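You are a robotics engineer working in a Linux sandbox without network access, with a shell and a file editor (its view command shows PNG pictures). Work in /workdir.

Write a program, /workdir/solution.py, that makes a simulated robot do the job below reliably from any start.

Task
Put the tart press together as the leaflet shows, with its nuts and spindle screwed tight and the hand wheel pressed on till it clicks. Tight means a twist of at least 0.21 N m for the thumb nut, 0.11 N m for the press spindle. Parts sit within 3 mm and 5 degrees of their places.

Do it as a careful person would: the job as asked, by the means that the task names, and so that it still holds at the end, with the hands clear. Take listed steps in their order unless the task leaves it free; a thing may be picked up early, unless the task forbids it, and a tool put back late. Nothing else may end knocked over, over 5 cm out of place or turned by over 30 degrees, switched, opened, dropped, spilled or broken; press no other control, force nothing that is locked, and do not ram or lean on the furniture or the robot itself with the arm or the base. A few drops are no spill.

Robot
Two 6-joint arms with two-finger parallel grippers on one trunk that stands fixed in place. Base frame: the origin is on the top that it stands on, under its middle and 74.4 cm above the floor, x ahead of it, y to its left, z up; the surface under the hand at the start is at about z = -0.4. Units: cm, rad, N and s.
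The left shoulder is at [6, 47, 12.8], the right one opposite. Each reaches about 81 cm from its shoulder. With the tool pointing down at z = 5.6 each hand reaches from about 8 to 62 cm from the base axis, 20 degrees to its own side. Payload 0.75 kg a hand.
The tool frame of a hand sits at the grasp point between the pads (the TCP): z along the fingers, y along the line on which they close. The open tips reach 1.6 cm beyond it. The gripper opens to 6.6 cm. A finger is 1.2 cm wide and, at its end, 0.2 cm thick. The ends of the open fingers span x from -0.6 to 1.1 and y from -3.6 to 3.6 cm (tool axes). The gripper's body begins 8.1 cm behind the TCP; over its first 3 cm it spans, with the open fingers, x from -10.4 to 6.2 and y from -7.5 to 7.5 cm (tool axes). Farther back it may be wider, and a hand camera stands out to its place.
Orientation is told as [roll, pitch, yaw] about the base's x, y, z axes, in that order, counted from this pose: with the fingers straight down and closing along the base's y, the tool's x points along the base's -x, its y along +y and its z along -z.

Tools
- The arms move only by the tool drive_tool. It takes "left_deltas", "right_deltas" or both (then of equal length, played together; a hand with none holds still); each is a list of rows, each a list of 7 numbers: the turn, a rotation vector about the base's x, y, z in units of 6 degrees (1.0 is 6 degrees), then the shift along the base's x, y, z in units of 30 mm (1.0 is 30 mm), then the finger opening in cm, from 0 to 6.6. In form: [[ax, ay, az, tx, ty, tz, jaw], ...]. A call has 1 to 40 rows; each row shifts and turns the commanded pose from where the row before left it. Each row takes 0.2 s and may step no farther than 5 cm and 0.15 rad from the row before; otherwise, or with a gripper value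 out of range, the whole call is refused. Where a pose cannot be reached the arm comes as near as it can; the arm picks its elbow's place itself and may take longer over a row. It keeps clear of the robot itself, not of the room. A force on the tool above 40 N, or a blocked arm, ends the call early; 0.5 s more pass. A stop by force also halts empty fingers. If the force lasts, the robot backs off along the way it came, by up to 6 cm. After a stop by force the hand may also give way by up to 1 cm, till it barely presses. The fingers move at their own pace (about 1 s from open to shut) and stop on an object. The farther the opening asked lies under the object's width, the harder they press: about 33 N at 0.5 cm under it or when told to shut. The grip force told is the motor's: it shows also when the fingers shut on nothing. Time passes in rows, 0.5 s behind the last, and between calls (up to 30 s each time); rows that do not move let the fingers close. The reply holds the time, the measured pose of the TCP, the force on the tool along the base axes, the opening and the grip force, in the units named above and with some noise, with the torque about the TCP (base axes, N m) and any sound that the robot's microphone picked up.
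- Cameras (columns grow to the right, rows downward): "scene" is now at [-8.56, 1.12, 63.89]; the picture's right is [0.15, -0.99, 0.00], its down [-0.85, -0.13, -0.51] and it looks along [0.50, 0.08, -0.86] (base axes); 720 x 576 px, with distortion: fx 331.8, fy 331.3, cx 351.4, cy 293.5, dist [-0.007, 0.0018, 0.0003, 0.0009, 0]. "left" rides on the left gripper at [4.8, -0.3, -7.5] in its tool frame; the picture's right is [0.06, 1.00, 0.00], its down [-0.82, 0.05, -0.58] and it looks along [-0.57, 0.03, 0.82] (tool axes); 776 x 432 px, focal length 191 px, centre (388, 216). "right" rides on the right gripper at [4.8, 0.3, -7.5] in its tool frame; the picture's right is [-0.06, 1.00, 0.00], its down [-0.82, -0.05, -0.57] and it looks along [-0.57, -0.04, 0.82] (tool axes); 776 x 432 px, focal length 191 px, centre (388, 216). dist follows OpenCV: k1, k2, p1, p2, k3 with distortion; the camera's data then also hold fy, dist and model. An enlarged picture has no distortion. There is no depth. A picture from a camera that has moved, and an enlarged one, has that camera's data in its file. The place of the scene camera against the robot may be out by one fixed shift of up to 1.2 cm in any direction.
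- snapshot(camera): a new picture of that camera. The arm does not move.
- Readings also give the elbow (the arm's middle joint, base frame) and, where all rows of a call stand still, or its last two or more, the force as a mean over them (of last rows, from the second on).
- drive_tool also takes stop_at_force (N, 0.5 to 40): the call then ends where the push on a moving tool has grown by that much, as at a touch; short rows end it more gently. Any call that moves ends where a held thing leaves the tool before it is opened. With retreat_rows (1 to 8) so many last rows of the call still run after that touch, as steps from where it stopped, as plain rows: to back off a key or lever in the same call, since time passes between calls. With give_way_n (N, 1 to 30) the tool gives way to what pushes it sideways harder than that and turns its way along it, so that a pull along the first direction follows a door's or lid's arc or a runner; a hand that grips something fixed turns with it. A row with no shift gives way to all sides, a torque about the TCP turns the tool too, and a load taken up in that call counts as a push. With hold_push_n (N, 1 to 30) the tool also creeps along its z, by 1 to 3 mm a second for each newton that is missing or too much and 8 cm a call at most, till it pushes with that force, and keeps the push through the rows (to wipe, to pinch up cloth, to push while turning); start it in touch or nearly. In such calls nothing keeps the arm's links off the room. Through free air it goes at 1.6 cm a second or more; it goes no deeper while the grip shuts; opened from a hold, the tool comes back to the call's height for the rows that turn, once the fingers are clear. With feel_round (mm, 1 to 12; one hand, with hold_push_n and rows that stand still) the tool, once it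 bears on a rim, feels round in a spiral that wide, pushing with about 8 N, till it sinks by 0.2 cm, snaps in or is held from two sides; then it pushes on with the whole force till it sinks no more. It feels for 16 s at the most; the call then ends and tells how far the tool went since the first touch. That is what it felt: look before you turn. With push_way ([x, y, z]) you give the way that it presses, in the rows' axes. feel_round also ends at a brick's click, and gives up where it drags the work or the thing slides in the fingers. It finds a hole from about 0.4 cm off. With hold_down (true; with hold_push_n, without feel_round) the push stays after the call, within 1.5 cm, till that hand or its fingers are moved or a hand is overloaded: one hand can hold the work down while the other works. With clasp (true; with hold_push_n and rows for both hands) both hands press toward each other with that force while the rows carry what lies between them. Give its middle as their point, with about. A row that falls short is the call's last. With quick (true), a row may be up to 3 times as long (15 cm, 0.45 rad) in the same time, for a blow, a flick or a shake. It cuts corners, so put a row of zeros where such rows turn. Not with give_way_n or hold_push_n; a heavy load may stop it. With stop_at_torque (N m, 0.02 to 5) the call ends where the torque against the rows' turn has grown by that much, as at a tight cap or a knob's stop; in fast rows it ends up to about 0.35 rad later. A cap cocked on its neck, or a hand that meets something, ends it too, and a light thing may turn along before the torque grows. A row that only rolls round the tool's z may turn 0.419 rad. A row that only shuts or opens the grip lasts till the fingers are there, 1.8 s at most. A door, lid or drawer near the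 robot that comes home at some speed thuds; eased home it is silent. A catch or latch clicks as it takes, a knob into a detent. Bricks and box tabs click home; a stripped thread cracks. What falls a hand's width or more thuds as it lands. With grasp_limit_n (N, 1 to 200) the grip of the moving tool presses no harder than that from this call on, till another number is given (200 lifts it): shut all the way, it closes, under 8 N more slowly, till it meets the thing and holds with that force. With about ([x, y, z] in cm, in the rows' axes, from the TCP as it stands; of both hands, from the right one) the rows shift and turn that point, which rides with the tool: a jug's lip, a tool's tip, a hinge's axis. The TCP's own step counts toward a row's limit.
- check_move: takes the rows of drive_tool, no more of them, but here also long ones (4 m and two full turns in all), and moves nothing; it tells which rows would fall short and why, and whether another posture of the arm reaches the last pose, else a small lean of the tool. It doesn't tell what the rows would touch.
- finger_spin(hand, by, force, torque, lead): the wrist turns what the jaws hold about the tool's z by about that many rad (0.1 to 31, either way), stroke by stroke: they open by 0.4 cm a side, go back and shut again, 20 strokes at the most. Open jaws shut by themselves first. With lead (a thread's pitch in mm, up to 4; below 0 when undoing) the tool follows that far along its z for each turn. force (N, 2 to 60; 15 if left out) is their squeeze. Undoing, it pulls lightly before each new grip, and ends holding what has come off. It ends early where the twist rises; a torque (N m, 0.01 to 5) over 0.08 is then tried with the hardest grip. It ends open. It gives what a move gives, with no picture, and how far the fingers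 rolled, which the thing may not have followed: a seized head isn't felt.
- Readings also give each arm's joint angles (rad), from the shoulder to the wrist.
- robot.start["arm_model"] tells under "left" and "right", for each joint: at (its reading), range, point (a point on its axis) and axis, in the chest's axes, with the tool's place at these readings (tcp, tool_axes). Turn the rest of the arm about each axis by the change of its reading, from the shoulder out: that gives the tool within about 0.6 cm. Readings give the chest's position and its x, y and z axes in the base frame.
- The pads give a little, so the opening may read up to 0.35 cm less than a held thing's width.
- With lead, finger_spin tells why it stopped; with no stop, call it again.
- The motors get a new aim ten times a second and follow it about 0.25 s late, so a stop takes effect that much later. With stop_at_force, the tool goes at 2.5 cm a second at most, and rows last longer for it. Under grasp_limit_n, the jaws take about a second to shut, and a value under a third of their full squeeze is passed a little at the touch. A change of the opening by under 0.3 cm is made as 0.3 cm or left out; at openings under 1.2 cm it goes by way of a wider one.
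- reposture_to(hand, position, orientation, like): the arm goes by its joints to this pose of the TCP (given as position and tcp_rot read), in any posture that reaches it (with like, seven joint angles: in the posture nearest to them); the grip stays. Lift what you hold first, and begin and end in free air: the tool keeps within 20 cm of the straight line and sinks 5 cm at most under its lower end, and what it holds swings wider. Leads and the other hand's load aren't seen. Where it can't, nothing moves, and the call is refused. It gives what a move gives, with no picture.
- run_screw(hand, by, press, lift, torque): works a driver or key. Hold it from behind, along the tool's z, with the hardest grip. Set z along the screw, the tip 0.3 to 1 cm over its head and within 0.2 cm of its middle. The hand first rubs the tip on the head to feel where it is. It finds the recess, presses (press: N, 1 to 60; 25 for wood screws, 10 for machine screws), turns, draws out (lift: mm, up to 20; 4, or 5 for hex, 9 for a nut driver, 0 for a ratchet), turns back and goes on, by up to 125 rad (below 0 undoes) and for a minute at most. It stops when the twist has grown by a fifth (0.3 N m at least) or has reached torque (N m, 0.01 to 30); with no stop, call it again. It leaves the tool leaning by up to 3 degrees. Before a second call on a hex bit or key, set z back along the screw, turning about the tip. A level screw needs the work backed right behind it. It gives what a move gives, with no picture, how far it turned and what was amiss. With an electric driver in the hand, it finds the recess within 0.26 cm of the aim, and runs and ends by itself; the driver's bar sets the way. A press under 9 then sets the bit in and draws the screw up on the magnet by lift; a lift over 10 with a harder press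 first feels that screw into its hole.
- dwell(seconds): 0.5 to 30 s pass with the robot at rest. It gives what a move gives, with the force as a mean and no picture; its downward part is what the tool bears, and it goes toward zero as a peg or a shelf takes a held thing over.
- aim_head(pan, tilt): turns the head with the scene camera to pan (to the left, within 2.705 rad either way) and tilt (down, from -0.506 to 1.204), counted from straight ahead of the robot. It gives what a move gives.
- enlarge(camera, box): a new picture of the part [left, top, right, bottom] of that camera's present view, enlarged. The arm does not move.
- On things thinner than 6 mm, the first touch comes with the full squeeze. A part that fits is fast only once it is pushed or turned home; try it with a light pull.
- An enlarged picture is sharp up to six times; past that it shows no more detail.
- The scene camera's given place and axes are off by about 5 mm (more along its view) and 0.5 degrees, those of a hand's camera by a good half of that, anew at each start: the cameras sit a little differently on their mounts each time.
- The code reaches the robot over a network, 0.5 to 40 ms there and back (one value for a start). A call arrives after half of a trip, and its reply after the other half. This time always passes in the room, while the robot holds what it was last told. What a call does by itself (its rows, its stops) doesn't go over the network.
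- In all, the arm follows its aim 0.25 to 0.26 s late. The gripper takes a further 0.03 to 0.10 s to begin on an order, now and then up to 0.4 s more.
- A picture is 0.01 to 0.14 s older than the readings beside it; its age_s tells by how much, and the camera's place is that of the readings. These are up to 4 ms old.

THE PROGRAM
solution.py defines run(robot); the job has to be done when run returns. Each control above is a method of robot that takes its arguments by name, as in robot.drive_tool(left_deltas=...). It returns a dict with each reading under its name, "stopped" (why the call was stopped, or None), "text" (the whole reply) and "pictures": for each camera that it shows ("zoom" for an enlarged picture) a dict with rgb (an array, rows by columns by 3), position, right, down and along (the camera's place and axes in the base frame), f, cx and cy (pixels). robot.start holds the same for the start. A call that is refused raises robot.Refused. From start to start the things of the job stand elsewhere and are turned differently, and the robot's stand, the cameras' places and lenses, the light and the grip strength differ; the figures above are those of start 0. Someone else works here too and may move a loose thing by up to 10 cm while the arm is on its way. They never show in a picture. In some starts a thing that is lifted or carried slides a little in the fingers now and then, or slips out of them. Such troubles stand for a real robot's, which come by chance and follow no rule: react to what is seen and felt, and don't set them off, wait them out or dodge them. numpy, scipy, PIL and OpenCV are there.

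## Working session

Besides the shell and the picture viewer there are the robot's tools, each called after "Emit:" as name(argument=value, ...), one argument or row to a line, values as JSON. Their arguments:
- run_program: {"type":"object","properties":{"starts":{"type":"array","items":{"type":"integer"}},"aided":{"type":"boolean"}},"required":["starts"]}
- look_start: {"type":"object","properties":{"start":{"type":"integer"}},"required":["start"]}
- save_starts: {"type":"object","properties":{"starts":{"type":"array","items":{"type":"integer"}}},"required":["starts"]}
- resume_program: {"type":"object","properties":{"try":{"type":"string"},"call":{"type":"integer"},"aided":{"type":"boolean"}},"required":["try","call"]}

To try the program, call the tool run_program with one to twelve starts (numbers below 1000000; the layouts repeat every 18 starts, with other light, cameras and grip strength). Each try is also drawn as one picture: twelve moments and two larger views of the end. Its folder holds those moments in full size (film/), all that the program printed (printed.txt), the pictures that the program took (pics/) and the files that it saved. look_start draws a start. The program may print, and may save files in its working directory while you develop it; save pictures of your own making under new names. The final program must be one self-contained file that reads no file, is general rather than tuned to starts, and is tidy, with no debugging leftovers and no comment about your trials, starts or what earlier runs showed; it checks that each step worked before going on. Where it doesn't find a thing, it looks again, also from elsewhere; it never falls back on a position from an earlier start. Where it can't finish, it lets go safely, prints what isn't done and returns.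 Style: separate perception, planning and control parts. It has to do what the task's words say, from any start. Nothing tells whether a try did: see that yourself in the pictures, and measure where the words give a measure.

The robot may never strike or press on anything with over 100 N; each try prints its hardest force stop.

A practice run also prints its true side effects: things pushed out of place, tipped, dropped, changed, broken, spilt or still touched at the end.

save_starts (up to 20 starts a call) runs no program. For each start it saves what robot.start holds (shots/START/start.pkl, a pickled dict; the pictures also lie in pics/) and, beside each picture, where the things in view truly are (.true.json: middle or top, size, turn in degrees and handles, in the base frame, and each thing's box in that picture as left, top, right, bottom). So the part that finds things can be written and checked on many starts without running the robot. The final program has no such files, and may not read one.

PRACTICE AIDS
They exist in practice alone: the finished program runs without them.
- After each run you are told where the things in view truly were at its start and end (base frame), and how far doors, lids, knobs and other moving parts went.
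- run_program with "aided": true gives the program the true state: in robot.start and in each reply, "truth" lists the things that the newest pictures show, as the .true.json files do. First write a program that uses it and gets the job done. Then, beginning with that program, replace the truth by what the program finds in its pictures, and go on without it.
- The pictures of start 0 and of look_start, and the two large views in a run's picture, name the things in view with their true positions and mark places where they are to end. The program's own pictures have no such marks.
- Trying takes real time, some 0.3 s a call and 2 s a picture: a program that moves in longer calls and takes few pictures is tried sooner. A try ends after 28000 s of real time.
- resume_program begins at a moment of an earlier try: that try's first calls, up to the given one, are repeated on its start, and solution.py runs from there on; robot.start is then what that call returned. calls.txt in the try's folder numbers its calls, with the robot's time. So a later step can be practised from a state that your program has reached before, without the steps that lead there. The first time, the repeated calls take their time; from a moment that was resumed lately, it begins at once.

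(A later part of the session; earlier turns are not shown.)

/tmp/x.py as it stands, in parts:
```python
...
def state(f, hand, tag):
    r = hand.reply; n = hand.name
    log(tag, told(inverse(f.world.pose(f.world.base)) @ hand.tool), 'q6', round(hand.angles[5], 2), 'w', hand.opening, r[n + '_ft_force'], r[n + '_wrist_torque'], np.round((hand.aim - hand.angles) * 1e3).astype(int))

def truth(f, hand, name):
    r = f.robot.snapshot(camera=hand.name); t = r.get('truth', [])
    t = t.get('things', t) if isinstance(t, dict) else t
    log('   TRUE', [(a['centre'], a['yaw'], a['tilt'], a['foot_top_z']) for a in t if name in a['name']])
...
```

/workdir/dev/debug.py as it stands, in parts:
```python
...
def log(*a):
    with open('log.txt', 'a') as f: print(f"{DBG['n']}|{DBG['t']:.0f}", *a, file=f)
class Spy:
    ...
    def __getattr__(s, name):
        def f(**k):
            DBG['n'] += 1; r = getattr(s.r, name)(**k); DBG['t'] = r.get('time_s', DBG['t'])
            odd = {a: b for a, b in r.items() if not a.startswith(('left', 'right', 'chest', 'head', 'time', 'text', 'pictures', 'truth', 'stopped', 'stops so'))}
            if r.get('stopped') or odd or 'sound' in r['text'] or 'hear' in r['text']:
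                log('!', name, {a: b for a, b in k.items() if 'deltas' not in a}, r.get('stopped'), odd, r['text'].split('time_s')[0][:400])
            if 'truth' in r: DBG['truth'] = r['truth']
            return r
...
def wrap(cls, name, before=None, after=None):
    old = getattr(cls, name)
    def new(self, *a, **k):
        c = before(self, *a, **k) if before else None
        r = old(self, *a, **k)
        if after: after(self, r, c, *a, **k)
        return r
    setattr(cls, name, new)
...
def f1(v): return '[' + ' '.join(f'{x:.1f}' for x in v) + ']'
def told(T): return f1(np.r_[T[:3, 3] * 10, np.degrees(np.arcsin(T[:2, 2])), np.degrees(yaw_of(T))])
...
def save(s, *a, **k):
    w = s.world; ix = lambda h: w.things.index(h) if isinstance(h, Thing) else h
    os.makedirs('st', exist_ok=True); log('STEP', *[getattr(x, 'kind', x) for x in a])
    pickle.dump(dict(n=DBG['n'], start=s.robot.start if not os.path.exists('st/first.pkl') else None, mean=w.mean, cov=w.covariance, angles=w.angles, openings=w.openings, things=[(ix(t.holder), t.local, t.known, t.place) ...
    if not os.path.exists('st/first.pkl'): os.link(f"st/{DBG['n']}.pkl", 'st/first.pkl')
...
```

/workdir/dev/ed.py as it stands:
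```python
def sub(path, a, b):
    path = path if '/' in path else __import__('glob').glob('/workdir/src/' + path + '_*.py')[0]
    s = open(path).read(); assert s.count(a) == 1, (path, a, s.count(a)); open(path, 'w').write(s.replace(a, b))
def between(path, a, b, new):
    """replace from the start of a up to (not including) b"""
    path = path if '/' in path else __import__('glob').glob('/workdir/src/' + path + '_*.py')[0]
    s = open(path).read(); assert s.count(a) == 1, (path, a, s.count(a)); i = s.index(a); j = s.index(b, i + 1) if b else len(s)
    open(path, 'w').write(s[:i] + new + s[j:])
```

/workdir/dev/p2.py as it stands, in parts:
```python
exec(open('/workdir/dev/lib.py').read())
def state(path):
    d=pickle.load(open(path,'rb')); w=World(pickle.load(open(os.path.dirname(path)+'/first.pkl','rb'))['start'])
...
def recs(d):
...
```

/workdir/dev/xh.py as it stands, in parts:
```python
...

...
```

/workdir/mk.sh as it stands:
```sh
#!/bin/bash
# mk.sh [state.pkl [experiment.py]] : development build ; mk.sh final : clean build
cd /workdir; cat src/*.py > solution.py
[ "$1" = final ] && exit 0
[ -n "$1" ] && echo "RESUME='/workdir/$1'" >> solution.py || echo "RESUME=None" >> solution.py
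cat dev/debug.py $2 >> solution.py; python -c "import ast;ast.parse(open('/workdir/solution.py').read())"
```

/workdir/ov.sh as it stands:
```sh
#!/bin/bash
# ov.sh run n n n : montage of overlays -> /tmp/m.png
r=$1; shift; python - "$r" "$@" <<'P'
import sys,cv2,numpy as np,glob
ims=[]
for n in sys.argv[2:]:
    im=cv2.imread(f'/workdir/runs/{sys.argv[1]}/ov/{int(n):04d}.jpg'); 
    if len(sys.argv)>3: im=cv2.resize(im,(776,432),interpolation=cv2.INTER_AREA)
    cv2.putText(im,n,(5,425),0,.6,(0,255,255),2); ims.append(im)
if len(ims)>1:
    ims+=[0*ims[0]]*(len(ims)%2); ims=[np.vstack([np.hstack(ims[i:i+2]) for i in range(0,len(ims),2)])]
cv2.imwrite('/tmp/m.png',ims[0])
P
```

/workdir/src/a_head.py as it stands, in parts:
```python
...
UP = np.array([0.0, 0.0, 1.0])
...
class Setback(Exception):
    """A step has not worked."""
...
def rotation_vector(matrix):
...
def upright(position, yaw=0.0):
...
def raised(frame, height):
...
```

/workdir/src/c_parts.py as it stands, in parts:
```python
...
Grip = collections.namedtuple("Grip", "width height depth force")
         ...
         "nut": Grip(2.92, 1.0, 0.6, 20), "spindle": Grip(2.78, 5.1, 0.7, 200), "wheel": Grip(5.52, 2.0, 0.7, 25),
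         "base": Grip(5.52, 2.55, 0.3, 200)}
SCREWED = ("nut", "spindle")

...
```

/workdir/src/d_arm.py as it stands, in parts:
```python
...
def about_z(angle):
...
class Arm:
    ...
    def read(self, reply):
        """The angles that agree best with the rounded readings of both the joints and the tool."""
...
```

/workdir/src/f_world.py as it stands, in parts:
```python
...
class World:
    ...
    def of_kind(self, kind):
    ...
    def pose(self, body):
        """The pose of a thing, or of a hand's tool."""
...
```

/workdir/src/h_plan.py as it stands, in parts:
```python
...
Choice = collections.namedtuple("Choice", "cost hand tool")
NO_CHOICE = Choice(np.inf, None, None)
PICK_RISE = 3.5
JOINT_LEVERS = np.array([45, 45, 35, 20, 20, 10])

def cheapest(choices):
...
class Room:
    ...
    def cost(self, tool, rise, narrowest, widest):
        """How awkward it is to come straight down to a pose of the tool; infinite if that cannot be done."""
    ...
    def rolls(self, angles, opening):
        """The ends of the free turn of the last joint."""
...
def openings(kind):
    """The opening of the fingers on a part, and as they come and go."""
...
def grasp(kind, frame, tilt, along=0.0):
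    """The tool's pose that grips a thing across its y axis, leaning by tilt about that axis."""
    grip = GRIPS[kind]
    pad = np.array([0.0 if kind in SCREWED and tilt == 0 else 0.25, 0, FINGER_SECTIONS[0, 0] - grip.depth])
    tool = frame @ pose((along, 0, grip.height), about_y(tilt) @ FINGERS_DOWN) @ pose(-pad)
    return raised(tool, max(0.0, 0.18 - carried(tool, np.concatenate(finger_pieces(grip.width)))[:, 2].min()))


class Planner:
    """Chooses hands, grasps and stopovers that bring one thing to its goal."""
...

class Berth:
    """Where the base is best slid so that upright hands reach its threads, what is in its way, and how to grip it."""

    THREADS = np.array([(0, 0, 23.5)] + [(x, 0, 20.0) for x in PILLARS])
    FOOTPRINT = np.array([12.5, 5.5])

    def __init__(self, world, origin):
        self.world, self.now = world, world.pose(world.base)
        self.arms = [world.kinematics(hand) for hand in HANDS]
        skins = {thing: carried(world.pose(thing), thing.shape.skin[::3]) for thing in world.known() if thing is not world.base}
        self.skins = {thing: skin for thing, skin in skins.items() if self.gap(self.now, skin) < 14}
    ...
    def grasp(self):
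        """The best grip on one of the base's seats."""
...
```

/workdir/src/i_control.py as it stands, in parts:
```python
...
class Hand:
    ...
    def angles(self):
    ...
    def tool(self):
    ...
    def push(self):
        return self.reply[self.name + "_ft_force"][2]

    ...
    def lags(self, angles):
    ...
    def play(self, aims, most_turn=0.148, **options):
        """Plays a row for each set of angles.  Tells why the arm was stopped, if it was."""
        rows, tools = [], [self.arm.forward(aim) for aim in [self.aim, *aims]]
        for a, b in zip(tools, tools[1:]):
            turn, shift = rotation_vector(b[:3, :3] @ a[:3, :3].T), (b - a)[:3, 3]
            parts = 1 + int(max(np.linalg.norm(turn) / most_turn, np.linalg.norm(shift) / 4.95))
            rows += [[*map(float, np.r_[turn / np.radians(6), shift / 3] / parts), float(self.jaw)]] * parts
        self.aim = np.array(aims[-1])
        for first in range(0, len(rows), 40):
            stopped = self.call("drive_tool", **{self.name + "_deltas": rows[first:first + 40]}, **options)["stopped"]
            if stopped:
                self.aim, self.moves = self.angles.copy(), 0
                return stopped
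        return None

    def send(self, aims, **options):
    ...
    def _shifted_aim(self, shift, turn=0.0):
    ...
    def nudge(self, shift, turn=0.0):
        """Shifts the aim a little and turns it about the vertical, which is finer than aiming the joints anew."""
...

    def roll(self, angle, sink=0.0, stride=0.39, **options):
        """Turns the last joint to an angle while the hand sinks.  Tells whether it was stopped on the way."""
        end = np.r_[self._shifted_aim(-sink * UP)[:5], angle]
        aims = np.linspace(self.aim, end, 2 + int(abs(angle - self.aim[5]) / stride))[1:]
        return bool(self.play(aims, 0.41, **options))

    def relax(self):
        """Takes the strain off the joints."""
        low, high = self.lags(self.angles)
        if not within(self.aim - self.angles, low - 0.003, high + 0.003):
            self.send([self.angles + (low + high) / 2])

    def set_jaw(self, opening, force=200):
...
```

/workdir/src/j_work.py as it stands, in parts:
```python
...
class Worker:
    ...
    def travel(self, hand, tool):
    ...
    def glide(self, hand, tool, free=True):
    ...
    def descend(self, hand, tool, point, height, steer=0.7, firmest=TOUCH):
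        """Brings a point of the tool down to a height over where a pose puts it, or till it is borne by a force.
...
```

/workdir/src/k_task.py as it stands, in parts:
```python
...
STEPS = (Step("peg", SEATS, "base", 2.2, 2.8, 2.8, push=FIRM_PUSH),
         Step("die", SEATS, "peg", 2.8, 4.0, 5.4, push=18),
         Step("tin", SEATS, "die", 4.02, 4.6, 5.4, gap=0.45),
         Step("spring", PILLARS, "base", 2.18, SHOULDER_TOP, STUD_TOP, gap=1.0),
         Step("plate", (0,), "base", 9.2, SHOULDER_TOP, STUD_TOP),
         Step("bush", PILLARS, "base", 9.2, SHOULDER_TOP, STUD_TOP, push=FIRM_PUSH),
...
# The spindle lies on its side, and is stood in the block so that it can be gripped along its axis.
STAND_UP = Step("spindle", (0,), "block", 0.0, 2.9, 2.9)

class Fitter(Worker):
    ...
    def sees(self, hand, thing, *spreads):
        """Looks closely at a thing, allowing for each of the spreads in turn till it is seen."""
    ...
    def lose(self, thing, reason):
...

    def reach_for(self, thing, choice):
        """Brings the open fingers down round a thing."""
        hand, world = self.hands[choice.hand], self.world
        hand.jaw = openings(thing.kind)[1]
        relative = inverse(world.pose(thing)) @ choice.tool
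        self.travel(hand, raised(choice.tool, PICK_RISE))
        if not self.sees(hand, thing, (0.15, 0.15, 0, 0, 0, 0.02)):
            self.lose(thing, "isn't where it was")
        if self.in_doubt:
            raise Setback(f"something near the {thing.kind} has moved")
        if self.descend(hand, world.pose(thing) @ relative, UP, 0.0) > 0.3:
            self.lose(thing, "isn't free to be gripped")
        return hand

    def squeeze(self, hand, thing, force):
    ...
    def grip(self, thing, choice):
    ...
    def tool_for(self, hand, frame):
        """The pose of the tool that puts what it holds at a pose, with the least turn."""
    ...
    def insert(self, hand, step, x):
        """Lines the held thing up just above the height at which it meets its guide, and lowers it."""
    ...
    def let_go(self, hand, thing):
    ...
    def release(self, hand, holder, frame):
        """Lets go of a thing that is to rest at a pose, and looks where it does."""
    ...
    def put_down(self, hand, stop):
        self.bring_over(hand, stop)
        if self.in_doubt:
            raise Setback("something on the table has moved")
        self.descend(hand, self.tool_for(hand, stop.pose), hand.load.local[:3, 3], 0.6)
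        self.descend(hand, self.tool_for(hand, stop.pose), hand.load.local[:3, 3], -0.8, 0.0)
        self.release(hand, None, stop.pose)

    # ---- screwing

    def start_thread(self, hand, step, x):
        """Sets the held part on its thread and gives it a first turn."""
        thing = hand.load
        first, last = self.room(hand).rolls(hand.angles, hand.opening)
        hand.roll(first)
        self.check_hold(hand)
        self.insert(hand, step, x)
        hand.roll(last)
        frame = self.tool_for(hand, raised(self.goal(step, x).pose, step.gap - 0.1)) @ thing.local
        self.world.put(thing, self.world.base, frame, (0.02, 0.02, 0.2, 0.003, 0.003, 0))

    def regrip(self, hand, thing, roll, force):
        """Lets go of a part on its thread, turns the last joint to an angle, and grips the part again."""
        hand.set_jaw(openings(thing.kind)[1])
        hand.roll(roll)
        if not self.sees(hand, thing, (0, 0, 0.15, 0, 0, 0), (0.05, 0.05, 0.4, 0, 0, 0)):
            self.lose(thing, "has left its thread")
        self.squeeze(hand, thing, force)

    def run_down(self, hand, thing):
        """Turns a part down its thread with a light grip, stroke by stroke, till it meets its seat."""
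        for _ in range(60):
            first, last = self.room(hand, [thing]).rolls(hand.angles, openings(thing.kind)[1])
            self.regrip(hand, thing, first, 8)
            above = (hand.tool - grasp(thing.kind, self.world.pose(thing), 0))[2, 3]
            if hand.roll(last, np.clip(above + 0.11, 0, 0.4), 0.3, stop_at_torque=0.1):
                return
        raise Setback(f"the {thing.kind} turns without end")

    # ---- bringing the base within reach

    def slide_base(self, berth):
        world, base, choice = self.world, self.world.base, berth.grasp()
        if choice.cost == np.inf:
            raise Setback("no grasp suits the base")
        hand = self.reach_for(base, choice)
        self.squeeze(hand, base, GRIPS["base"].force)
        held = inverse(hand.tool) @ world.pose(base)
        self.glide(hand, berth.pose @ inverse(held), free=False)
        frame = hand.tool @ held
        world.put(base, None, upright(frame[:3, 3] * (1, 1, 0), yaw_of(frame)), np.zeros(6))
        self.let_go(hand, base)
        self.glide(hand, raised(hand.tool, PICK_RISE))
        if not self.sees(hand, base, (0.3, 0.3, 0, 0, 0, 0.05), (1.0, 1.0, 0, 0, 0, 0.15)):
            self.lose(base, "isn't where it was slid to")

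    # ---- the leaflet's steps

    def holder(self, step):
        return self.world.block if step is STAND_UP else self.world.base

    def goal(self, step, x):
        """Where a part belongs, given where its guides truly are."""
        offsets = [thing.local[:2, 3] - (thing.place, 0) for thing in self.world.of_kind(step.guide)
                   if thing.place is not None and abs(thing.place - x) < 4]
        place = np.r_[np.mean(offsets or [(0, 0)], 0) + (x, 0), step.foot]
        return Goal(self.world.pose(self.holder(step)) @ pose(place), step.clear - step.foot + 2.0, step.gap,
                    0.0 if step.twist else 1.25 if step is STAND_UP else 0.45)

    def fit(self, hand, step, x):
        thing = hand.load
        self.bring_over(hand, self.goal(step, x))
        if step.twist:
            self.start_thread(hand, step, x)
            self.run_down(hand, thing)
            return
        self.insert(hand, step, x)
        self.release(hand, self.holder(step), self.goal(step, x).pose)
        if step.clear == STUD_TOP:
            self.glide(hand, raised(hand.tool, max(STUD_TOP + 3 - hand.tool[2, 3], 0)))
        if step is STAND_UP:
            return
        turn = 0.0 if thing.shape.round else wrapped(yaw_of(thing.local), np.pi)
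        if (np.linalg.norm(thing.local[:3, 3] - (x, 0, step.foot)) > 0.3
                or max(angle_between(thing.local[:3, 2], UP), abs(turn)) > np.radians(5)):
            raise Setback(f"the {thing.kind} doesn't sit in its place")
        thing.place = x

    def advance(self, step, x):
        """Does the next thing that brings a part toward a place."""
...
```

```bash
cd /workdir && cat runs/027*/log.txt | cut -c1-170
```

```text
831|0 take spindle left cost 4.9 [603.6 606.6 23.2 6.3 -27.1 76.1] [0.4 0.9 0.9 -0.5 1.5 2.3]
833|1034 ! enlarge {'camera': 'left', 'box': [132, 25, 617, 295]} None {'1.60 times; it has an f, cx and cy of its own': ''} 1.60 times; it has an f, cx and cy of its own
833|1034   look tool [-0.3 -0.9 -0.6 0.3 -0.4 0.5] base 0.00 [0.1 0.1 0.0] spindle 0.86 [-0.2 -0.2 -0.9 -0.1 -0.3 0.0]
838|1040   desc 5 to 0.00 got -0.00 [0.3 -0.3 0.2 -0.5 0.1] [0.9 0.1 4.9]
839|1041   took 2.70 33.4
841|1042 ! enlarge {'camera': 'left', 'box': [145, 71, 630, 341]} None {'1.60 times; it has an f, cx and cy of its own': ''} 1.60 times; it has an f, cx and cy of its own
841|1042   look tool [0.1 0.0 0.2 0.1 -0.2 0.3] base 0.00 [-0.0 0.0 0.0] spindle 0.87 [0.5 -0.3 -0.3 -0.3 -0.7 -0.1]
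843|1048 ! enlarge {'camera': 'left', 'box': [145, 72, 630, 342]} None {'1.60 times; it has an f, cx and cy of its own': ''} 1.60 times; it has an f, cx and cy of its own
843|1048   look tool [-0.2 0.2 -0.5 -0.0 -0.1 -0.1] base 0.00 [0.0 0.0 0.0] spindle 0.89 [0.2 0.1 0.2 0.2 -0.2 -0.0]
847|1052   desc 4 to 3.80 got 3.74 [-0.2 0.9 -0.6 0.5 -0.0] [3.7 0.5 3.5]
848|1052 ! enlarge {'camera': 'left', 'box': [145, 71, 630, 341]} None {'1.60 times; it has an f, cx and cy of its own': ''} 1.60 times; it has an f, cx and cy of its own
848|1052   look tool [-0.2 0.1 -0.0 -0.0 0.0 0.0] base 0.00 [-0.0 0.0 0.0] spindle 0.90 [0.0 -0.2 -0.2 -0.2 0.0 -0.0]
851|1055   desc 3 to 2.90 got 2.88 [-0.4 1.0 -0.4 0.6 0.4] [2.6 -0.6 3.0]
856|1060   desc 5 to -0.60 got 0.42 [0.1 -1.7 -0.6 0.0 0.6] [-1.9 -3.0 11.5]
864|1068   desc 7 to 3.80 got 3.83 [-0.4 0.2 -0.7 1.5 0.3] [7.7 0.7 0.2]
865|1068 ! enlarge {'camera': 'left', 'box': [145, 72, 630, 342]} None {'1.60 times; it has an f, cx and cy of its own': ''} 1.60 times; it has an f, cx and cy of its own
865|1068   look tool [-0.0 0.1 -0.1 0.0 -0.0 0.0] base 0.00 [-0.0 0.0 0.0] spindle 0.88 [-0.2 -0.7 0.0 -0.9 0.3 0.0]
870|1074   desc 3 to 2.90 got 2.71 [0.7 0.8 0.3 -0.3 0.2] [-1.0 -0.9 1.5]
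877|1081   desc 7 to -0.60 got 0.41 [-1.0 -2.6 -0.9 0.1 0.3] [-2.9 -3.4 17.5]
885|1089   desc 7 to 3.80 got 3.86 [-0.9 0.8 -1.1 1.5 -0.0] [5.9 0.7 1.1]
886|1089 ! enlarge {'camera': 'left', 'box': [145, 72, 630, 342]} None {'1.60 times; it has an f, cx and cy of its own': ''} 1.60 times; it has an f, cx and cy of its own
886|1089   look tool [0.1 0.0 -0.1 0.0 -0.0 0.0] base 0.00 [0.0 0.0 0.0] spindle 0.89 [-0.4 -0.7 -0.1 -1.0 0.6 0.1]
891|1094   desc 5 to 2.90 got 2.89 [0.2 -0.0 0.1 1.9 -0.1] [0.7 -0.3 3.9]
899|1102   desc 8 to -0.60 got 0.39 [-1.8 -4.3 -1.6 0.1 0.3] [-4.0 -4.8 21.1]
908|1111   desc 8 to 3.80 got 3.79 [-1.6 0.6 -1.8 1.6 0.0] [5.6 0.1 1.6]
909|1111 ! enlarge {'camera': 'left', 'box': [145, 72, 630, 342]} None {'1.60 times; it has an f, cx and cy of its own': ''} 1.60 times; it has an f, cx and cy of its own
909|1111   look tool [0.2 -0.4 -0.3 0.0 -0.0 0.0] base 0.00 [0.0 0.0 0.0] spindle 0.90 [-0.7 -2.2 0.4 -2.3 0.7 -0.0]
914|1116   desc 3 to 2.90 got 2.89 [-0.3 -0.2 0.0 -0.1 -0.1] [3.8 -0.5 3.1]
926|1128   desc 12 to -0.60 got -0.68 [-3.9 -6.3 -1.7 0.7 0.3] [-5.3 -0.3 20.1]
930|1132 ! enlarge {'camera': 'left', 'box': [133, 100, 618, 370]} None {'1.60 times; it has an f, cx and cy of its own': ''} 1.60 times; it has an f, cx and cy of its ow
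930|1132   look tool [0.4 -0.5 -0.3 0.0 -0.0 0.0] base 0.00 [0.0 0.0 0.0] spindle 0.89 [0.9 0.8 4.9 0.3 0.2 -0.0]
930|1132 put spindle on block [1.0 -0.5 4.9 -0.2 -0.2 -69.4]
930|1132 STEP
931|1132 ! snapshot {'camera': 'left'} None {'taken': ''} taken
931|1132    TRUE []
931|1132 take spindle left cost 0.8 [440.6 717.4 65.1 -0.2 0.2 -149.2] [0.6 0.4 1.5 -0.1 1.2 0.1]
933|1137 ! enlarge {'camera': 'left', 'box': [148, 28, 633, 298]} None {'1.60 times; it has an f, cx and cy of its own': ''} 1.60 times; it has an f, cx and cy of its own
933|1137   look tool [0.6 0.7 -0.4 -0.1 0.0 -0.1] base 0.00 [0.0 0.0 0.0] spindle 0.88 [0.3 -0.4 0.3 -0.1 -0.2 -0.0]
939|1143   desc 6 to 0.00 got -0.09 [0.9 0.1 0.1 0.1 0.1] [1.5 0.5 4.5]
940|1144   took 2.70 32.3
942|1146 ! enlarge {'camera': 'left', 'box': [146, 50, 631, 320]} None {'1.60 times; it has an f, cx and cy of its own': ''} 1.60 times; it has an f, cx and cy of its own
942|1146   look tool [0.2 -0.0 -0.3 0.0 -0.0 -0.0] base 0.00 [-0.0 0.0 0.0] spindle 0.88 [0.1 -0.3 -0.4 -0.6 0.4 -0.0]
942|1146 held [-1.0 -0.2 58.7 -0.4 0.3 -170.3]
944|1150 ! enlarge {'camera': 'left', 'box': [146, 50, 631, 320]} None {'1.60 times; it has an f, cx and cy of its own': ''} 1.60 times; it has an f, cx and cy of its own
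944|1150   look tool [-0.3 0.0 0.5 -0.1 0.0 -0.0] base 0.90 [0.0 0.1 0.0] spindle 0.88 [-0.0 -0.1 -0.1 -0.1 0.1 0.0]
944|1150 STEP
944|1150 rolls -2.6 2.6
946|1153 ! enlarge {'camera': 'left', 'box': [146, 50, 631, 320]} None {'1.60 times; it has an f, cx and cy of its own': ''} 1.60 times; it has an f, cx and cy of its own
946|1153   look tool [0.5 -0.1 0.5 0.0 -0.1 -0.0] base 0.88 [-0.0 0.0 0.0] spindle 0.89 [0.1 -0.3 -0.1 -0.3 -0.1 0.0]
946|1153 STEP
949|1156   desc 3 to 4.75 got 4.83 [-1.7 -0.2 0.1 0.1 -0.1] [5.0 -0.9 5.0]
950|1156 ! enlarge {'camera': 'left', 'box': [146, 50, 631, 320]} None {'1.60 times; it has an f, cx and cy of its own': ''} 1.60 times; it has an f, cx and cy of its own
950|1156   look tool [-0.2 -0.0 0.2 0.0 -0.1 0.1] base 0.83 [-0.0 0.0 0.0] spindle 0.89 [0.0 0.0 -0.2 0.0 0.1 -0.0]
953|1160   desc 3 to 3.85 got 3.77 [0.5 0.1 -0.0 -0.2 0.1] [6.7 -1.6 5.5]
957|1163   desc 4 to 2.90 got 2.87 [0.8 0.0 -0.0 -0.1 0.1] [7.0 -1.7 4.8]
957|1163 in [-0.6 -0.4 213.8 0.1 1.0 -139.4] q6 -2.58 w 2.7 [7.0, -1.7, 4.8] [0.14, 0.33, -0.02] [ -1 -14   1  -2  -5   2]
958|1163 ! snapshot {'camera': 'left'} None {'taken': ''} taken
958|1163    TRUE []
959|1163 ! enlarge {'camera': 'left', 'box': [194, 60, 582, 276]} None {'2.00 times; it has an f, cx and cy of its own': ''} 2.00 times; it has an f, cx and cy of its own
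959|1163 PIC in
959|1163 STEP
960|1165 roll [-0.6 -0.3 214.1 -0.1 0.9 147.9] q6 -1.31 w 2.7 [-2.4, 0.5, -2.7] [0.0, -0.17, 0.03] [ -2 -14   1  -1  -5  13]
961|1165 ! snapshot {'camera': 'left'} None {'taken': ''} taken
961|1165    TRUE []
962|1166 roll [0.3 -0.2 214.3 0.1 0.9 73.4] q6 -0.01 w 2.7 [0.4, 1.6, -0.3] [-0.03, -0.12, 0.0] [ -2 -13   0  -5  -6  12]
963|1166 ! snapshot {'camera': 'left'} None {'taken': ''} taken
963|1166    TRUE []
964|1168 roll [0.3 -0.3 214.3 0.2 0.9 -1.1] q6 1.29 w 2.7 [3.4, -0.1, 0.9] [0.07, 0.2, -0.02] [ -1 -14   1  -6  -6  13]
965|1168 ! snapshot {'camera': 'left'} None {'taken': ''} taken
965|1168    TRUE []
966|1169 roll [-0.7 -0.2 214.1 0.0 0.9 -75.7] q6 2.59 w 2.7 [3.9, -0.7, -0.1] [0.08, -0.09, -0.03] [  0 -15   1  -3  -5  12]
967|1169 ! snapshot {'camera': 'left'} None {'taken': ''} taken
967|1169    TRUE []
967|1169 STEP
967|1169 END real 181 cpu 6
```

```bash
cd /workdir && sed -i "s/if r.get('stopped') or odd or/if r.get('stopped') or odd and name not in ('enlarge', 'snapshot') or/" dev/debug.py && sed -i 's/Step("spindle", (0,), "block", 0.0,/Step("spindle", (0,), "block", 0.45,/' src/k_task.py && cat > dev/x5.py <<'E'
def experiment(f):
    w = f.world
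    for h in f.hands.values(): h.aim = h.angles + h.lags(h.angles)[0]
    b = Berth(w, w.pose(w.base)); hand = f.reach_for(w.base, b.grasp()); f.squeeze(hand, w.base, 200); T0 = hand.tool; save(f)
    def st(tag): log(tag, f1((hand.tool - T0)[:3, 3] * 10), f1(np.degrees(rotation_vector(hand.tool[:3, :3] @ T0[:3, :3].T))), hand.opening, hand.reply['left_ft_force'], hand.reply['left_wrist_torque'], np.round((hand.aim - hand.angles) * 1e3).astype(int))
    st('grip')
    for i in range(9):
        hand.nudge((0, 0, 0.25)); st('up')
        if hand.push < -20: break
    for i in range(16):
        hand.nudge((-0.34, 0.2, 0)); st('slide')
    truth(f, hand, 'base')
E
cat dev/xh.py dev/x5.py > /tmp/x.py;  ./mk.sh runs/021_start9/st/30.pkl /tmp/x.py
```

```text
(no output)
```

Emit:
resume_program(
  try="021_start9",
  call=30,
  aided=true,
)

```text
start 9: the program ran to its end; ended at 85 s after 21 calls; force stops 0; side effects: none; picture: runs/028_start9/film.png
truly, at the start (base frame, cm): tart press base middle [38.0, 4.1, 8.0], turned -95.0 degrees; centring peg middle [35.0, -12.9, 0.5], turned 76.0 degrees; cup die middle [18.3, -12.4, 0.9], turned 118.0 degrees; fluted tart tin middle [49.1, -9.0, 0.7], turned -117.0 degrees; pillar spring middle [44.8, -22.9, 3.1], turned -39.0 degrees; guide bush middle [44.4, 21.5, 0.7], turned 40.0 degrees; shell punch middle [27.3, -23.9, 2.4], turned -19.0 degrees; centring peg middle [46.5, -2.5, 0.5], turned -10.0 degrees; cup die middle [18.3, -1.9, 0.9], turned 89.0 degrees; fluted tart tin middle [28.6, -14.4, 0.7], turned -87.0 degrees; pillar spring middle [39.3, -17.9, 3.1], turned -72.0 degrees; guide bush middle [51.0, 2.9, 0.7], turned -8.0 degrees; shell punch middle [24.9, -37.3, 2.4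], turned 142.0 degrees; punch plate middle [19.5, 32.5, 0.2], turned -166.0 degrees; pressure bar middle [66.1, 35.7, 0.2], turned -50.0 degrees; press bridge middle [38.5, 36.2, 0.8], turned -102.0 degrees
truly, at the end (base frame, cm): tart press base middle [38.0, 4.1, 8.0], turned -95.0 degrees; centring peg middle [35.0, -12.9, 0.5], turned 76.0 degrees; cup die middle [18.3, -12.4, 0.9], turned 118.0 degrees; fluted tart tin middle [49.1, -9.0, 0.7], turned -117.0 degrees; pillar spring middle [44.8, -22.9, 3.1], turned -39.0 degrees; guide bush middle [44.4, 21.5, 0.7], turned 40.0 degrees; shell punch middle [27.3, -23.9, 2.4], turned -19.0 degrees; centring peg middle [46.5, -2.5, 0.5], turned -10.0 degrees; cup die middle [18.3, -1.9, 0.9], turned 89.0 degrees; fluted tart tin middle [28.6, -14.4, 0.7], turned -87.0 degrees; pillar spring middle [39.3, -17.9, 3.1], turned -72.0 degrees; guide bush middle [51.0, 2.9, 0.7], turned -8.0 degrees; shell punch middle [24.9, -37.3, 2.4], turned 142.0 degrees; punch plate middle [19.5, 32.5, 0.2], turned -166.0 degrees; pressure bar middle [66.1, 35.7, 0.2], turned -50.0 degrees; press bridge middle [38.5, 36.2, 0.8], turned -102.0 degrees
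EXC
```

```bash
cd /workdir && cat runs/028*/log.txt | cut -c1-170
```

```text
32|65   look tool [0.3 -0.1 0.5 0.1 -0.2 0.0] base 0.89 [-0.5 0.3 -0.1] base 0.89 [-0.5 0.3 0.0 0.0 0.0 -0.1]
39|73   desc 7 to 0.00 got 0.05 [0.6 0.4 0.5 0.5 0.1] [8.5 -12.6 0.3]
40|74 STEP
40|74 grip [0.0 0.0 0.0] [0.0 0.0 0.0] 5.41 [11.8, -14.4, 2.1] [0.1, 0.51, 0.0] [  1 -35   3   1   0   2]
41|75 up [0.0 0.0 0.0] [0.0 0.0 0.0] 5.41 [8.8, -9.8, -2.2] [-0.34, -0.03, 0.01] [  1 -38  -1   1   6   3]
42|76 up [-0.0 0.0 0.0] [0.0 0.0 0.1] 5.41 [6.0, -6.1, -7.1] [-0.4, -0.19, 0.03] [  1 -41  -4   0  12   5]
43|77 up [-0.0 0.2 0.0] [0.1 0.0 0.3] 5.41 [3.4, -4.9, -9.2] [-0.42, -0.26, 0.14] [  1 -44  -8   0  18   9]
44|78 up [-0.0 0.2 0.0] [0.1 0.0 0.4] 5.41 [6.4, -8.4, -12.7] [-0.45, -0.42, 0.16] [  1 -46 -12   0  25  10]
45|79 up [-0.1 0.2 0.0] [0.1 0.0 0.5] 5.41 [4.0, -6.1, -17.0] [-0.47, -0.47, 0.19] [  1 -49 -16   0  31  12]
46|80 up [-0.4 0.8 0.7] [0.3 0.2 0.8] 5.41 [3.3, -5.7, -17.9] [-0.55, -0.43, 0.15] [  1 -51 -19   0  32  17]
47|81 up [-1.3 1.7 1.6] [0.6 0.5 0.8] 5.41 [0.6, -2.0, -18.5] [-0.52, -0.39, 0.17] [  1 -53 -20   0  28  18]
48|82 up [-1.9 2.4 2.7] [0.9 0.7 0.8] 5.41 [-1.0, 1.0, -20.9] [-0.46, -0.39, 0.15] [  1 -56 -21   0  24  18]
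49|83 slide [-1.9 2.4 2.7] [0.9 0.7 0.8] 5.41 [18.6, -23.4, -14.3] [0.05, 0.22, 0.21] [ -2 -69   3   1  14  14]
50|84 slide [-3.0 3.7 3.9] [0.5 0.4 0.8] 5.41 [24.5, -28.0, -13.1] [0.05, 0.18, 0.17] [ -5 -69   5   0  20  12]
51|85 ! drive_tool {} stopped in row 2 (left hand): the held thing left the tool; the commanded pose is now the measured one {} 
51|85 SETBACK the left arm was stopped in row 2 (left hand): the held thing left the tool; the commanded pose is now the measured one
51|85 Traceback (most recent call last):
  File "solution.py", line 2260, in run
    if RESUME: (globals().get('experiment') or Fitter.assemble)(restore(Spy(robot), RESUME))
               ~~~~~~~~~~~~~~~~~~~~~~~~~~~~~~~~~~~~~~~~~~~~~~~~^^^^^^^^^^^^^^^^^^^^^^^^^^^^^
  File "solution.py", line 2285, in experiment
    hand.nudge((-0.34, 0.2, 0)); st('slide')
    ~~~~~~~~~~^^^^^^^^^^^^^^^^^
  File "solution.py", line 1685, in nudge
    self.send([self._shifted_aim(shift, turn)] * 2)
    ~~~~~~~~~^^^^^^^^^^^^^^^^^^^^^^^^^^^^^^^^^^^^^^
  File "solution.py", line 1634, in send
    raise Setback(f"the {self.name} arm was {stopped}")
<run_path>.Setback: the left arm was stopped in row 2 (left hand): the held thing left the tool; the commanded pose is now the measured one

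51|85 END real 23 cpu 2
```

```bash
cd /workdir && cp src/h_plan.py bak/h_plan_berth.py
python - <<'E'
import sys,re; sys.path.insert(0,'/workdir/dev')
from ed import *
between('h','''

class Berth:''',None,'''
    def spinning(self, frame):
        """The grasp from which the last joint turns a part on its thread; it leans only as far as the reach asks."""
        choices = []
        for (hand, room), lean in itertools.product(self.rooms.items(), np.radians(np.arange(LEAST_LEAN, 13))):
            way = frame[:3, 3] - room.arm.shoulder
            tool = grasp(self.thing.kind, upright(frame[:3, 3] + UP * 1.5 * lean, np.arctan2(way[1], way[0])), -lean)
            choices.append(Choice(room.cost(tool, SPIN_RISE, *openings(self.thing.kind)) + 12 * lean, hand, tool))
        if cheapest(choices).cost == np.inf:
            raise Setback(f"no hand can turn the {self.thing.kind}")
        return cheapest(choices)


''')
sub('h','PICK_RISE = 3.5\n','PICK_RISE, SPIN_RISE = 3.5, 1.6\nLEAST_LEAN = 0\n')
sub('h','0.0 if kind in SCREWED and tilt == 0 else 0.25','0.0 if kind in SCREWED and abs(tilt) < 0.25 else 0.25')
sub('c',''', 25),
         "base": Grip(5.52, 2.55, 0.3, 200)}''',''', 25)}''')
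sub('i','self.aim, self.moves = self.angles.copy(), 0','self.aim, self.moves = self.angles + np.clip(0, *self.lags(self.angles)), 0')
between('i','''    def roll(self''','''    def relax''','''    def roll(self, angle, shift=0.0):
        """Turns the last joint to an angle while the aim shifts a little."""
        end = np.r_[self._shifted_aim(shift)[:5], angle]
        self.send(np.linspace(self.aim, end, 2 + int(abs(angle - self.aim[5]) / 0.39))[1:], most_turn=0.41)

''')
sub('i','''        return self.reply[self.name + "_ft_force"][2]''','''        """The upward force on the tool, less the share of the false radial force that a stretched arm shows."""
        outward, _, upward = self.reply[self.name + "_ft_force"] @ about_z(self.angles[0])
        return upward - 0.2 * max(outward - 10, 0)''')
between('k','''    # ---- screwing''','''    # ---- the leaflet's steps''','''    # ---- screwing

    def regrip(self, hand, thing, roll, force):
        """Lets go of a part on its thread, turns the last joint to an angle, and grips the part again."""
        hand.set_jaw(openings(thing.kind)[1])
        hand.roll(roll)
        if not self.sees(hand, thing, (0, 0, 0.15, 0, 0, 0), (0.05, 0.05, 0.4, 0.03, 0.03, 0)):
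            self.lose(thing, "has left its thread")
        self.squeeze(hand, thing, force)

    def tighten(self, hand, thing, twist):
        """Turns a seated part on with a firm grip.  Tells whether it came to bear the twist, with some to spare."""
        self.regrip(hand, thing, -0.5, 200)
        while hand.aim[5] < 0.6 and hand.twist < 1.35 * twist + 0.05:
            hand.roll(hand.aim[5] + 0.03)
        return hand.twist >= 1.35 * twist + 0.05

    def screw(self, thing, step, x):
        """Runs a part down its thread with a grip so light that it slips once the part is seated, and tightens it."""
        world = self.world
        choice = Planner(world, thing).spinning(world.pose(thing))
        offset = (choice.tool - world.pose(thing))[:3, 3]
        hand = self.reach_for(thing, choice, SPIN_RISE)
        for _ in range(50):
            first, last = self.room(hand, [thing]).rolls(hand.angles, openings(thing.kind)[1])
            self.regrip(hand, thing, first, 7)
            shift = (world.pose(thing)[:3, 3] + offset - hand.tool[:3, 3] - 0.1 * UP) * (0.3, 0.3, 0.6)
            near = thing.local[2, 3] < step.foot + 0.3
            for angle in np.linspace(first, last, 6 if near else 2)[1:]:
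                hand.roll(angle, shift * (not near))
                if hand.twist > 0.09:
                    break
            if hand.twist > 0.09 and self.tighten(hand, thing, step.twist):
                self.let_go(hand, thing)
                self.glide(hand, raised(hand.tool, SPIN_RISE))
                return
        raise Setback(f"the {thing.kind} turns without end")

''')
sub('k','''    def reach_for(self, thing, choice):''','''    def reach_for(self, thing, choice, rise=PICK_RISE):''')
sub('k','''        self.travel(hand, raised(choice.tool, PICK_RISE))''','''        self.travel(hand, raised(choice.tool, rise))''')
sub('k','''        if step.twist:
            self.start_thread(hand, step, x)
            self.run_down(hand, thing)
            return
''','')
sub('k','''        self.release(hand, self.holder(step), self.goal(step, x).pose)
''','''        self.release(hand, self.holder(step), raised(self.goal(step, x).pose, step.gap * bool(step.twist)))
''')
sub('k','''        if step is STAND_UP:
            return''','''        if step is STAND_UP or step.twist:
            return''')
sub('k','0.0 if step.twist else 1.25 if step is STAND_UP else 0.45','1.25 if step is STAND_UP else 0.45')
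E
cat > dev/x4.py <<'E'
def experiment(f):
    global LEAST_LEAN
    w = f.world; hand = f.hands['left']; thing = hand.load; step = STEPS[-2]
    h = f.descend(hand, f.tool_for(hand, f.goal(step, 0).pose), thing.local[:3, 3], 0, 0.0); state(f, hand, 'touch')
    f.release(hand, w.base, raised(f.goal(step, 0).pose, h)); save(f)
    LEAST_LEAN = 8
    f.screw(thing, step, 0); thing.place = 0; save(f)
    step = STEPS[-3]; thing = w.of_kind('nut')[1]
    for i in range(3):
        if thing.holder is not w.base: f.advance(step, 9.7)
    save(f); truth(f, hand, 'nut')
    f.screw(thing, step, 9.7); thing.place = 9.7; save(f); truth(f, hand, 'nut')
    f.advance(STEPS[-1], 0); save(f)
wrap(Hand, 'roll', after=lambda h, r, c, a, *b: h.jaw == 0 and log('    roll', round(a, 2), told(h.tool), h.opening, h.reply[h.name + '_ft_force'], h.twist, np.round((h.aim - h.angles) * 1e3).astype(int)))
wrap(Fitter, 'regrip', after=lambda s, r, c, h, t, *a: log('regrip', told(t.local)))
E
cat dev/xh.py dev/x4.py > /tmp/x.py;  ./mk.sh runs/027_start4/st/967.pkl /tmp/x.py
```

```text
(no output)
```

Emit:
resume_program(
  try="027_start4",
  call=967,
  aided=true,
)

```text
start 4: the program ran to its end; ended at 1449 s after 194 calls; force stops 0; side effects: none; picture: runs/029_start4/film.png
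truly, at the start (base frame, cm): tart press base middle [38.3, 36.7, 7.5], turned -88.0 degrees; centring peg middle [19.9, 37.3, 0.0], turned 23.0 degrees; cup die middle [49.0, 13.7, 0.5], turned -90.0 degrees; fluted tart tin middle [21.1, 10.7, 0.2], turned -9.0 degrees; pillar spring middle [34.4, 19.8, 2.7], turned 44.0 degrees; guide bush middle [34.9, 6.9, 0.3], turned -171.0 degrees; shell punch middle [61.2, 1.4, 1.9], turned -24.0 degrees; centring peg middle [48.4, 30.7, 0.0], turned -4.0 degrees; cup die middle [36.3, -7.3, 0.5], turned 159.0 degrees; fluted tart tin middle [47.8, -7.2, 0.2], turned -168.0 degrees; pillar spring middle [10.8, 19.0, 2.7], turned -27.0 degrees; guide bush middle [19.9, 29.7, 0.3], turned -7.0 degrees; shell punch middle [49.7, 4.5, 1.9], turned 147.0 degrees; punch plate middle [20.9, 73.9, -0.2], turned 54.0 degrees; pressure bar middle [44.5, 57.8, -0.2], turned -69.0 degrees; press bridge middle [35.5, 65.2, 0.4], turned -90.0 degrees
truly, at the end (base frame, cm): tart press base middle [38.3, 36.7, 7.5], turned -88.0 degrees; cup die middle [38.5, 33.0, 3.3], turned 2.0 degrees; fluted tart tin middle [38.5, 33.0, 4.2], turned 9.0 degrees; pillar spring middle [38.7, 27.1, 4.9], turned 70.0 degrees; guide bush middle [37.9, 46.4, 9.6], turned -128.0 degrees; shell punch middle [38.1, 40.5, 8.8], turned -108.0 degrees; cup die middle [38.0, 40.4, 3.3], turned -55.0 degrees; fluted tart tin middle [38.0, 40.4, 4.2], turned 43.0 degrees; pillar spring middle [37.9, 46.5, 4.9], turned 43.0 degrees; guide bush middle [38.7, 27.0, 9.5], turned 3.0 degrees; shell punch middle [38.4, 33.0, 8.8], turned 167.0 degrees; punch plate middle [38.2, 36.7, 9.0], turned -88.0 degrees; pressure bar middle [38.2, 36.7, 11.2], turned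 -88.0 degrees; press bridge middle [38.3, 36.8, 14.4], turned 92.0 degrees; thumb nut middle [38.7, 27.0, 15.6], turned 78.0 degrees; thumb nut middle [37.9, 46.4, 15.6], turned 74.0 degrees
```

```bash
cd /workdir && grep -v '  look' runs/029*/log.txt | cut -c1-150 | awk 'NR<14 || NR%2==0' | head -90
```

```text
970|1172   desc 3 to 0.00 got 1.12 [1.0 0.5 0.0 -0.2 -0.1] [4.7 -1.2 17.2]
970|1172 touch [0.7 -0.8 196.3 -0.8 0.6 -75.6] q6 2.6 w 2.7 [4.7, -1.2, 17.2] [0.18, 0.47, 0.0] [  3   0  11  -1 -19   5]
974|1176 put spindle on base [0.4 1.2 137.6 0.7 -0.9 94.7]
974|1176 STEP
980|1186   desc 4 to 0.00 got -0.07 [0.5 0.5 0.1 -0.3 0.1] [0.6 -1.1 5.5]
984|1191 regrip [0.6 0.1 137.7 0.2 -0.2 94.7]
985|1194     roll 2.6 [388.1 368.4 197.2 7.9 -2.1 16.1] 2.77 [-3.4, 1.9, 0.2] 0.06 [-2 -7 -7  3  7 16]
989|1201 regrip [0.6 0.1 136.1 0.2 -0.1 94.7]
990|1205     roll 2.6 [387.2 368.1 197.2 7.6 -2.0 15.2] 2.77 [-1.3, -0.4, 0.1] 0.04 [-1 -8 -7  3  1  2]
994|1212 regrip [0.6 0.0 134.8 0.2 -0.0 94.7]
995|1215     roll 2.6 [387.6 368.2 197.2 7.7 -2.0 15.7] 2.77 [-0.2, -0.2, 0.3] 0.03 [-2 -7 -7  3  2 10]
999|1222 regrip [0.6 0.0 133.4 0.2 -0.0 94.7]
1000|1225     roll 2.6 [387.1 368.0 196.8 7.6 -2.0 16.0] 2.81 [4.4, -0.8, 5.4] 0.01 [ 0 -6 -5  2 -2 17]
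1004|1232 regrip [0.6 0.1 132.2 0.1 -0.1 94.7]
1009|1242 regrip [0.6 0.1 130.7 0.1 -0.1 94.7]
1014|1252 regrip [0.6 0.1 129.4 0.1 -0.1 94.7]
1019|1263 regrip [0.6 0.1 127.9 0.1 -0.1 94.7]
1021|1265     roll -0.52 [387.1 367.8 193.1 7.6 -2.0 -164.9] 2.85 [-4.6, 1.1, 0.7] 0.07 [ 0 -3  0  1 -9 24]
1023|1269     roll 1.56 [387.2 367.3 193.2 7.7 -2.0 75.5] 2.89 [-0.4, -0.8, 2.2] 0.16 [ 1 -3 -1  2 -7 22]
1028|1274     roll -0.47 [387.5 368.0 193.1 7.8 -2.0 -167.5] 2.7 [-4.4, 0.2, -0.5] 0.25 [-1 -3 -1  2 -7 26]
1031|1277 take nut left cost 0.9 [539.9 668.7 20.2 0.0 0.0 -160.5] [0.4 0.7 1.2 -0.1 1.3 0.1]
1039|1288   took 2.81 18.6
1051|1301   desc 4 to 1.05 got 1.02 [0.0 -0.0 -0.5 0.6 0.2] [-0.8 0.8 3.2]
1058|1307 put nut on base [96.8 0.1 164.0 0.2 -0.3 -111.6]
1060|1309    TRUE [([38.7, 27.0, 15.6], 78.0, 0, [14.8, 16.4]), ([37.9, 46.4, 16.3], 78.0, 0, [15.5, 17.1])]
1071|1321 regrip [96.8 -0.1 164.0 0.5 0.2 -111.6]
1076|1331 regrip [96.8 -0.0 163.2 0.6 0.1 -111.6]
1081|1342 regrip [96.7 -0.0 162.2 0.6 0.0 -111.6]
1086|1352 regrip [96.7 -0.0 161.3 0.5 0.0 -111.6]
1091|1362 regrip [96.7 -0.0 160.2 0.4 0.0 -111.6]
1096|1372 regrip [96.7 -0.0 159.1 0.4 -0.0 -111.6]
1098|1374     roll -0.52 [383.5 463.7 182.0 8.1 -0.6 -148.7] 2.92 [-2.0, -0.4, 2.2] 0.05 [ 0 -4 -8 -1 -1  9]
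1100|1377     roll 1.56 [383.9 464.1 181.9 8.2 -0.6 92.2] 2.96 [-2.6, -0.2, 0.3] 0.01 [-2 -3 -9 -1  2 14]
1105|1385 regrip [96.7 -0.0 158.1 0.3 0.0 -111.6]
1107|1387     roll -0.52 [384.1 464.2 181.6 8.2 -0.5 -148.2] 2.92 [-0.5, 0.2, 2.9] 0.04 [-1 -5 -9 -2  3 16]
1109|1389     roll 1.56 [383.9 464.1 181.5 8.1 -0.7 92.0] 2.96 [1.5, -1.1, 3.0] 0.06 [-3 -5 -9  1  2  9]
1114|1397 regrip [96.7 -0.0 157.1 0.3 -0.0 -111.6]
1119|1402 regrip [96.7 -0.1 156.3 0.2 0.0 -111.6]
1121|1404     roll -0.44 [383.8 464.1 180.7 8.1 -0.3 -152.4] 2.85 [-3.9, -0.3, 2.7] 0.25 [  0  -5 -10  -4   3  26]
1123|1405     roll -0.38 [383.8 464.1 180.6 8.1 -0.3 -155.7] 2.85 [0.6, 0.5, 1.8] 0.36 [  0  -5 -11  -4   3  28]
1127|1408    TRUE [([38.7, 27.0, 15.6], 78.0, 0, [14.8, 16.4]), ([37.9, 46.4, 15.6], 74.0, 0, [14.8, 16.4])]
1134|1418   desc 5 to 0.00 got -0.05 [-0.6 -1.0 0.0 -0.1 -0.1] [0.4 -3.5 4.3]
1143|1431   desc 4 to 2.10 got 2.06 [0.2 0.7 -0.1 0.2 0.2] [11.5 -2.9 4.5]
1150|1438   desc 3 to -0.60 got 0.24 [-1.1 0.3 -0.1 0.2 0.1] [6.1 -2.8 16.9]
1157|1445   desc 7 to -0.60 got -0.88 [-1.9 0.2 0.4 1.6 0.6] [5.1 -1.6 21.4]
1161|1449 STEP
```

```bash
cd /workdir && tail -8 runs/029*/log.txt | cut -c1-250; cat > /tmp/a.py <<'E'
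exec(open('/workdir/dev/p2.py').read())
for r in recs('runs/029_start4'):
    if r['n']>1146 or 1020<r['n']<1031 or 1114<r['n']<1126: print(r['n'],r['by'],r['tool'][2,3].round(2),r['q'][5].round(3),r['r']['left_grip_width'],r['r']['left_ft_force'],r['r']['left_wrist_torque'],[k for k in r['r'] if not k.startswith(('left','right','chest','head','time','text','stopped'))])
E
python /tmp/a.py; ls runs/029_start4/ov | tail -4;  ./ov.sh 029_start4 $(ls runs/029_start4/ov | tail -2 | sed 's/.jpg//')
```

```text
1147|1434   desc 3 to 1.20 got 1.22 [0.3 -0.4 -0.2 0.5 0.0] [11.5 -3.4 4.3]
1150|1438   desc 3 to -0.60 got 0.24 [-1.1 0.3 -0.1 0.2 0.1] [6.1 -2.8 16.9]
1152|1439 ! drive_tool {} None {'heard': 'snap'} 
1157|1445   desc 7 to -0.60 got -0.88 [-1.9 0.2 0.4 1.6 0.6] [5.1 -1.6 21.4]
1161|1449   look tool [-0.2 0.6 0.1 -0.1 0.0 -0.1] base 0.88 [0.2 -0.3 0.0] wheel 0.93 [0.2 -0.2 1.5 0.5 0.2 -0.0]
1161|1449 put wheel on base [0.5 -0.2 185.5 -0.2 -0.5 -39.2]
1161|1449 STEP
1161|1449 END real 1028 cpu 16
1021 send 19.31 -0.544 2.85 [-4.6, 1.1, 0.7] [0.14, 0.24, 0.07] []
1022 send 19.32 0.506 2.77 [-1.7, 0.0, 0.7] [-0.04, -0.04, 0.09] []
1023 send 19.32 1.538 2.89 [-0.4, -0.8, 2.2] [-0.13, 0.01, 0.16] []
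1024 send 19.32 1.545 4.07 [-1.1, 0.0, 1.0] [-0.15, -0.17, 0.02] []
1025 send 19.32 -0.497 4.07 [-0.4, -0.4, 1.4] [-0.09, 0.07, 0.0] []
1027 send 19.31 -0.504 2.7 [1.1, -1.8, 3.2] [0.18, 0.11, 0.02] []
1028 send 19.31 -0.496 2.7 [-4.4, 0.2, -0.5] [-0.01, -0.16, 0.25] []
1029 send 19.3 -0.498 2.7 [1.9, 0.0, -2.3] [0.0, -0.19, -0.09] []
1030 send 19.3 -0.501 4.11 [2.6, -2.3, -1.7] [0.01, -0.25, -0.04] []
1115 send 18.09 -1.582 2.96 [2.6, 0.2, 1.1] [-0.12, 0.35, 0.17] []
1116 send 18.09 -1.567 4.25 [-4.4, -0.4, -2.4] [-0.05, -0.33, 0.05] []
1117 send 18.1 -0.513 4.25 [-3.2, 0.3, -2.3] [0.0, -0.04, 0.01] []
1119 send 18.06 -0.506 2.85 [-0.5, 0.1, 1.5] [0.06, 0.38, 0.08] []
1120 send 18.07 -0.497 2.85 [-1.0, 1.5, 3.4] [-0.11, 0.43, 0.21] []
1121 send 18.07 -0.466 2.85 [-3.9, -0.3, 2.7] [0.04, 0.06, 0.25] []
1122 send 18.06 -0.44 2.85 [-0.3, 0.3, 1.3] [-0.03, -0.15, 0.3] []
1123 send 18.06 -0.408 2.85 [0.6, 0.5, 1.8] [-0.11, -0.22, 0.36] []
1124 send 18.06 -0.407 2.85 [4.4, -0.9, 3.3] [0.29, -0.04, 0.06] []
1125 send 18.06 -0.407 4.25 [4.0, -1.3, 2.1] [0.04, 0.23, 0.04] []
1147 send 22.41 -0.027 5.44 [11.5, -3.4, 4.3] [0.07, 0.37, 0.0] []
1148 send 21.68 -0.024 5.44 [1.4, -0.9, 5.2] [0.2, 0.33, -0.02] []
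1149 send 21.45 -0.024 5.44 [3.2, -0.6, 8.9] [0.12, 0.35, -0.02] []
1150 send 21.42 -0.023 5.44 [6.1, -2.8, 16.9] [0.16, 0.37, -0.02] []
1151 send 21.42 -0.023 5.44 [6.8, -2.8, 21.6] [0.17, 0.32, -0.03] []
1152 send 21.33 -0.022 5.44 [3.6, -2.3, 23.5] [0.19, 0.31, -0.01] ['heard']
1153 send 21.33 -0.022 5.44 [4.0, -0.4, 28.2] [0.12, 0.32, -0.03] []
1154 send 21.26 -0.021 5.44 [5.8, -2.4, 28.7] [0.17, 0.25, -0.03] []
1155 send 21.06 -0.019 5.44 [6.5, -0.7, 28.5] [0.12, 0.27, -0.05] []
1156 send 20.9 -0.017 5.44 [5.4, -1.1, 28.2] [0.13, 0.3, -0.03] []
1157 send 20.3 -0.014 5.22 [5.1, -1.6, 21.4] [0.33, 0.28, 0.0] []
1158 send 20.29 -0.014 5.22 [-3.3, 0.6, -2.2] [-0.13, -0.33, -0.01] []
1159 send 20.29 -0.014 6.59 [-4.6, 2.3, -3.1] [-0.15, -0.23, 0.01] []
1160 send 23.81 -0.011 6.59 [-1.2, 0.5, -7.8] [0.01, -0.33, 0.01] []
1137.jpg
1139.jpg
1144.jpg
1161.jpg
```

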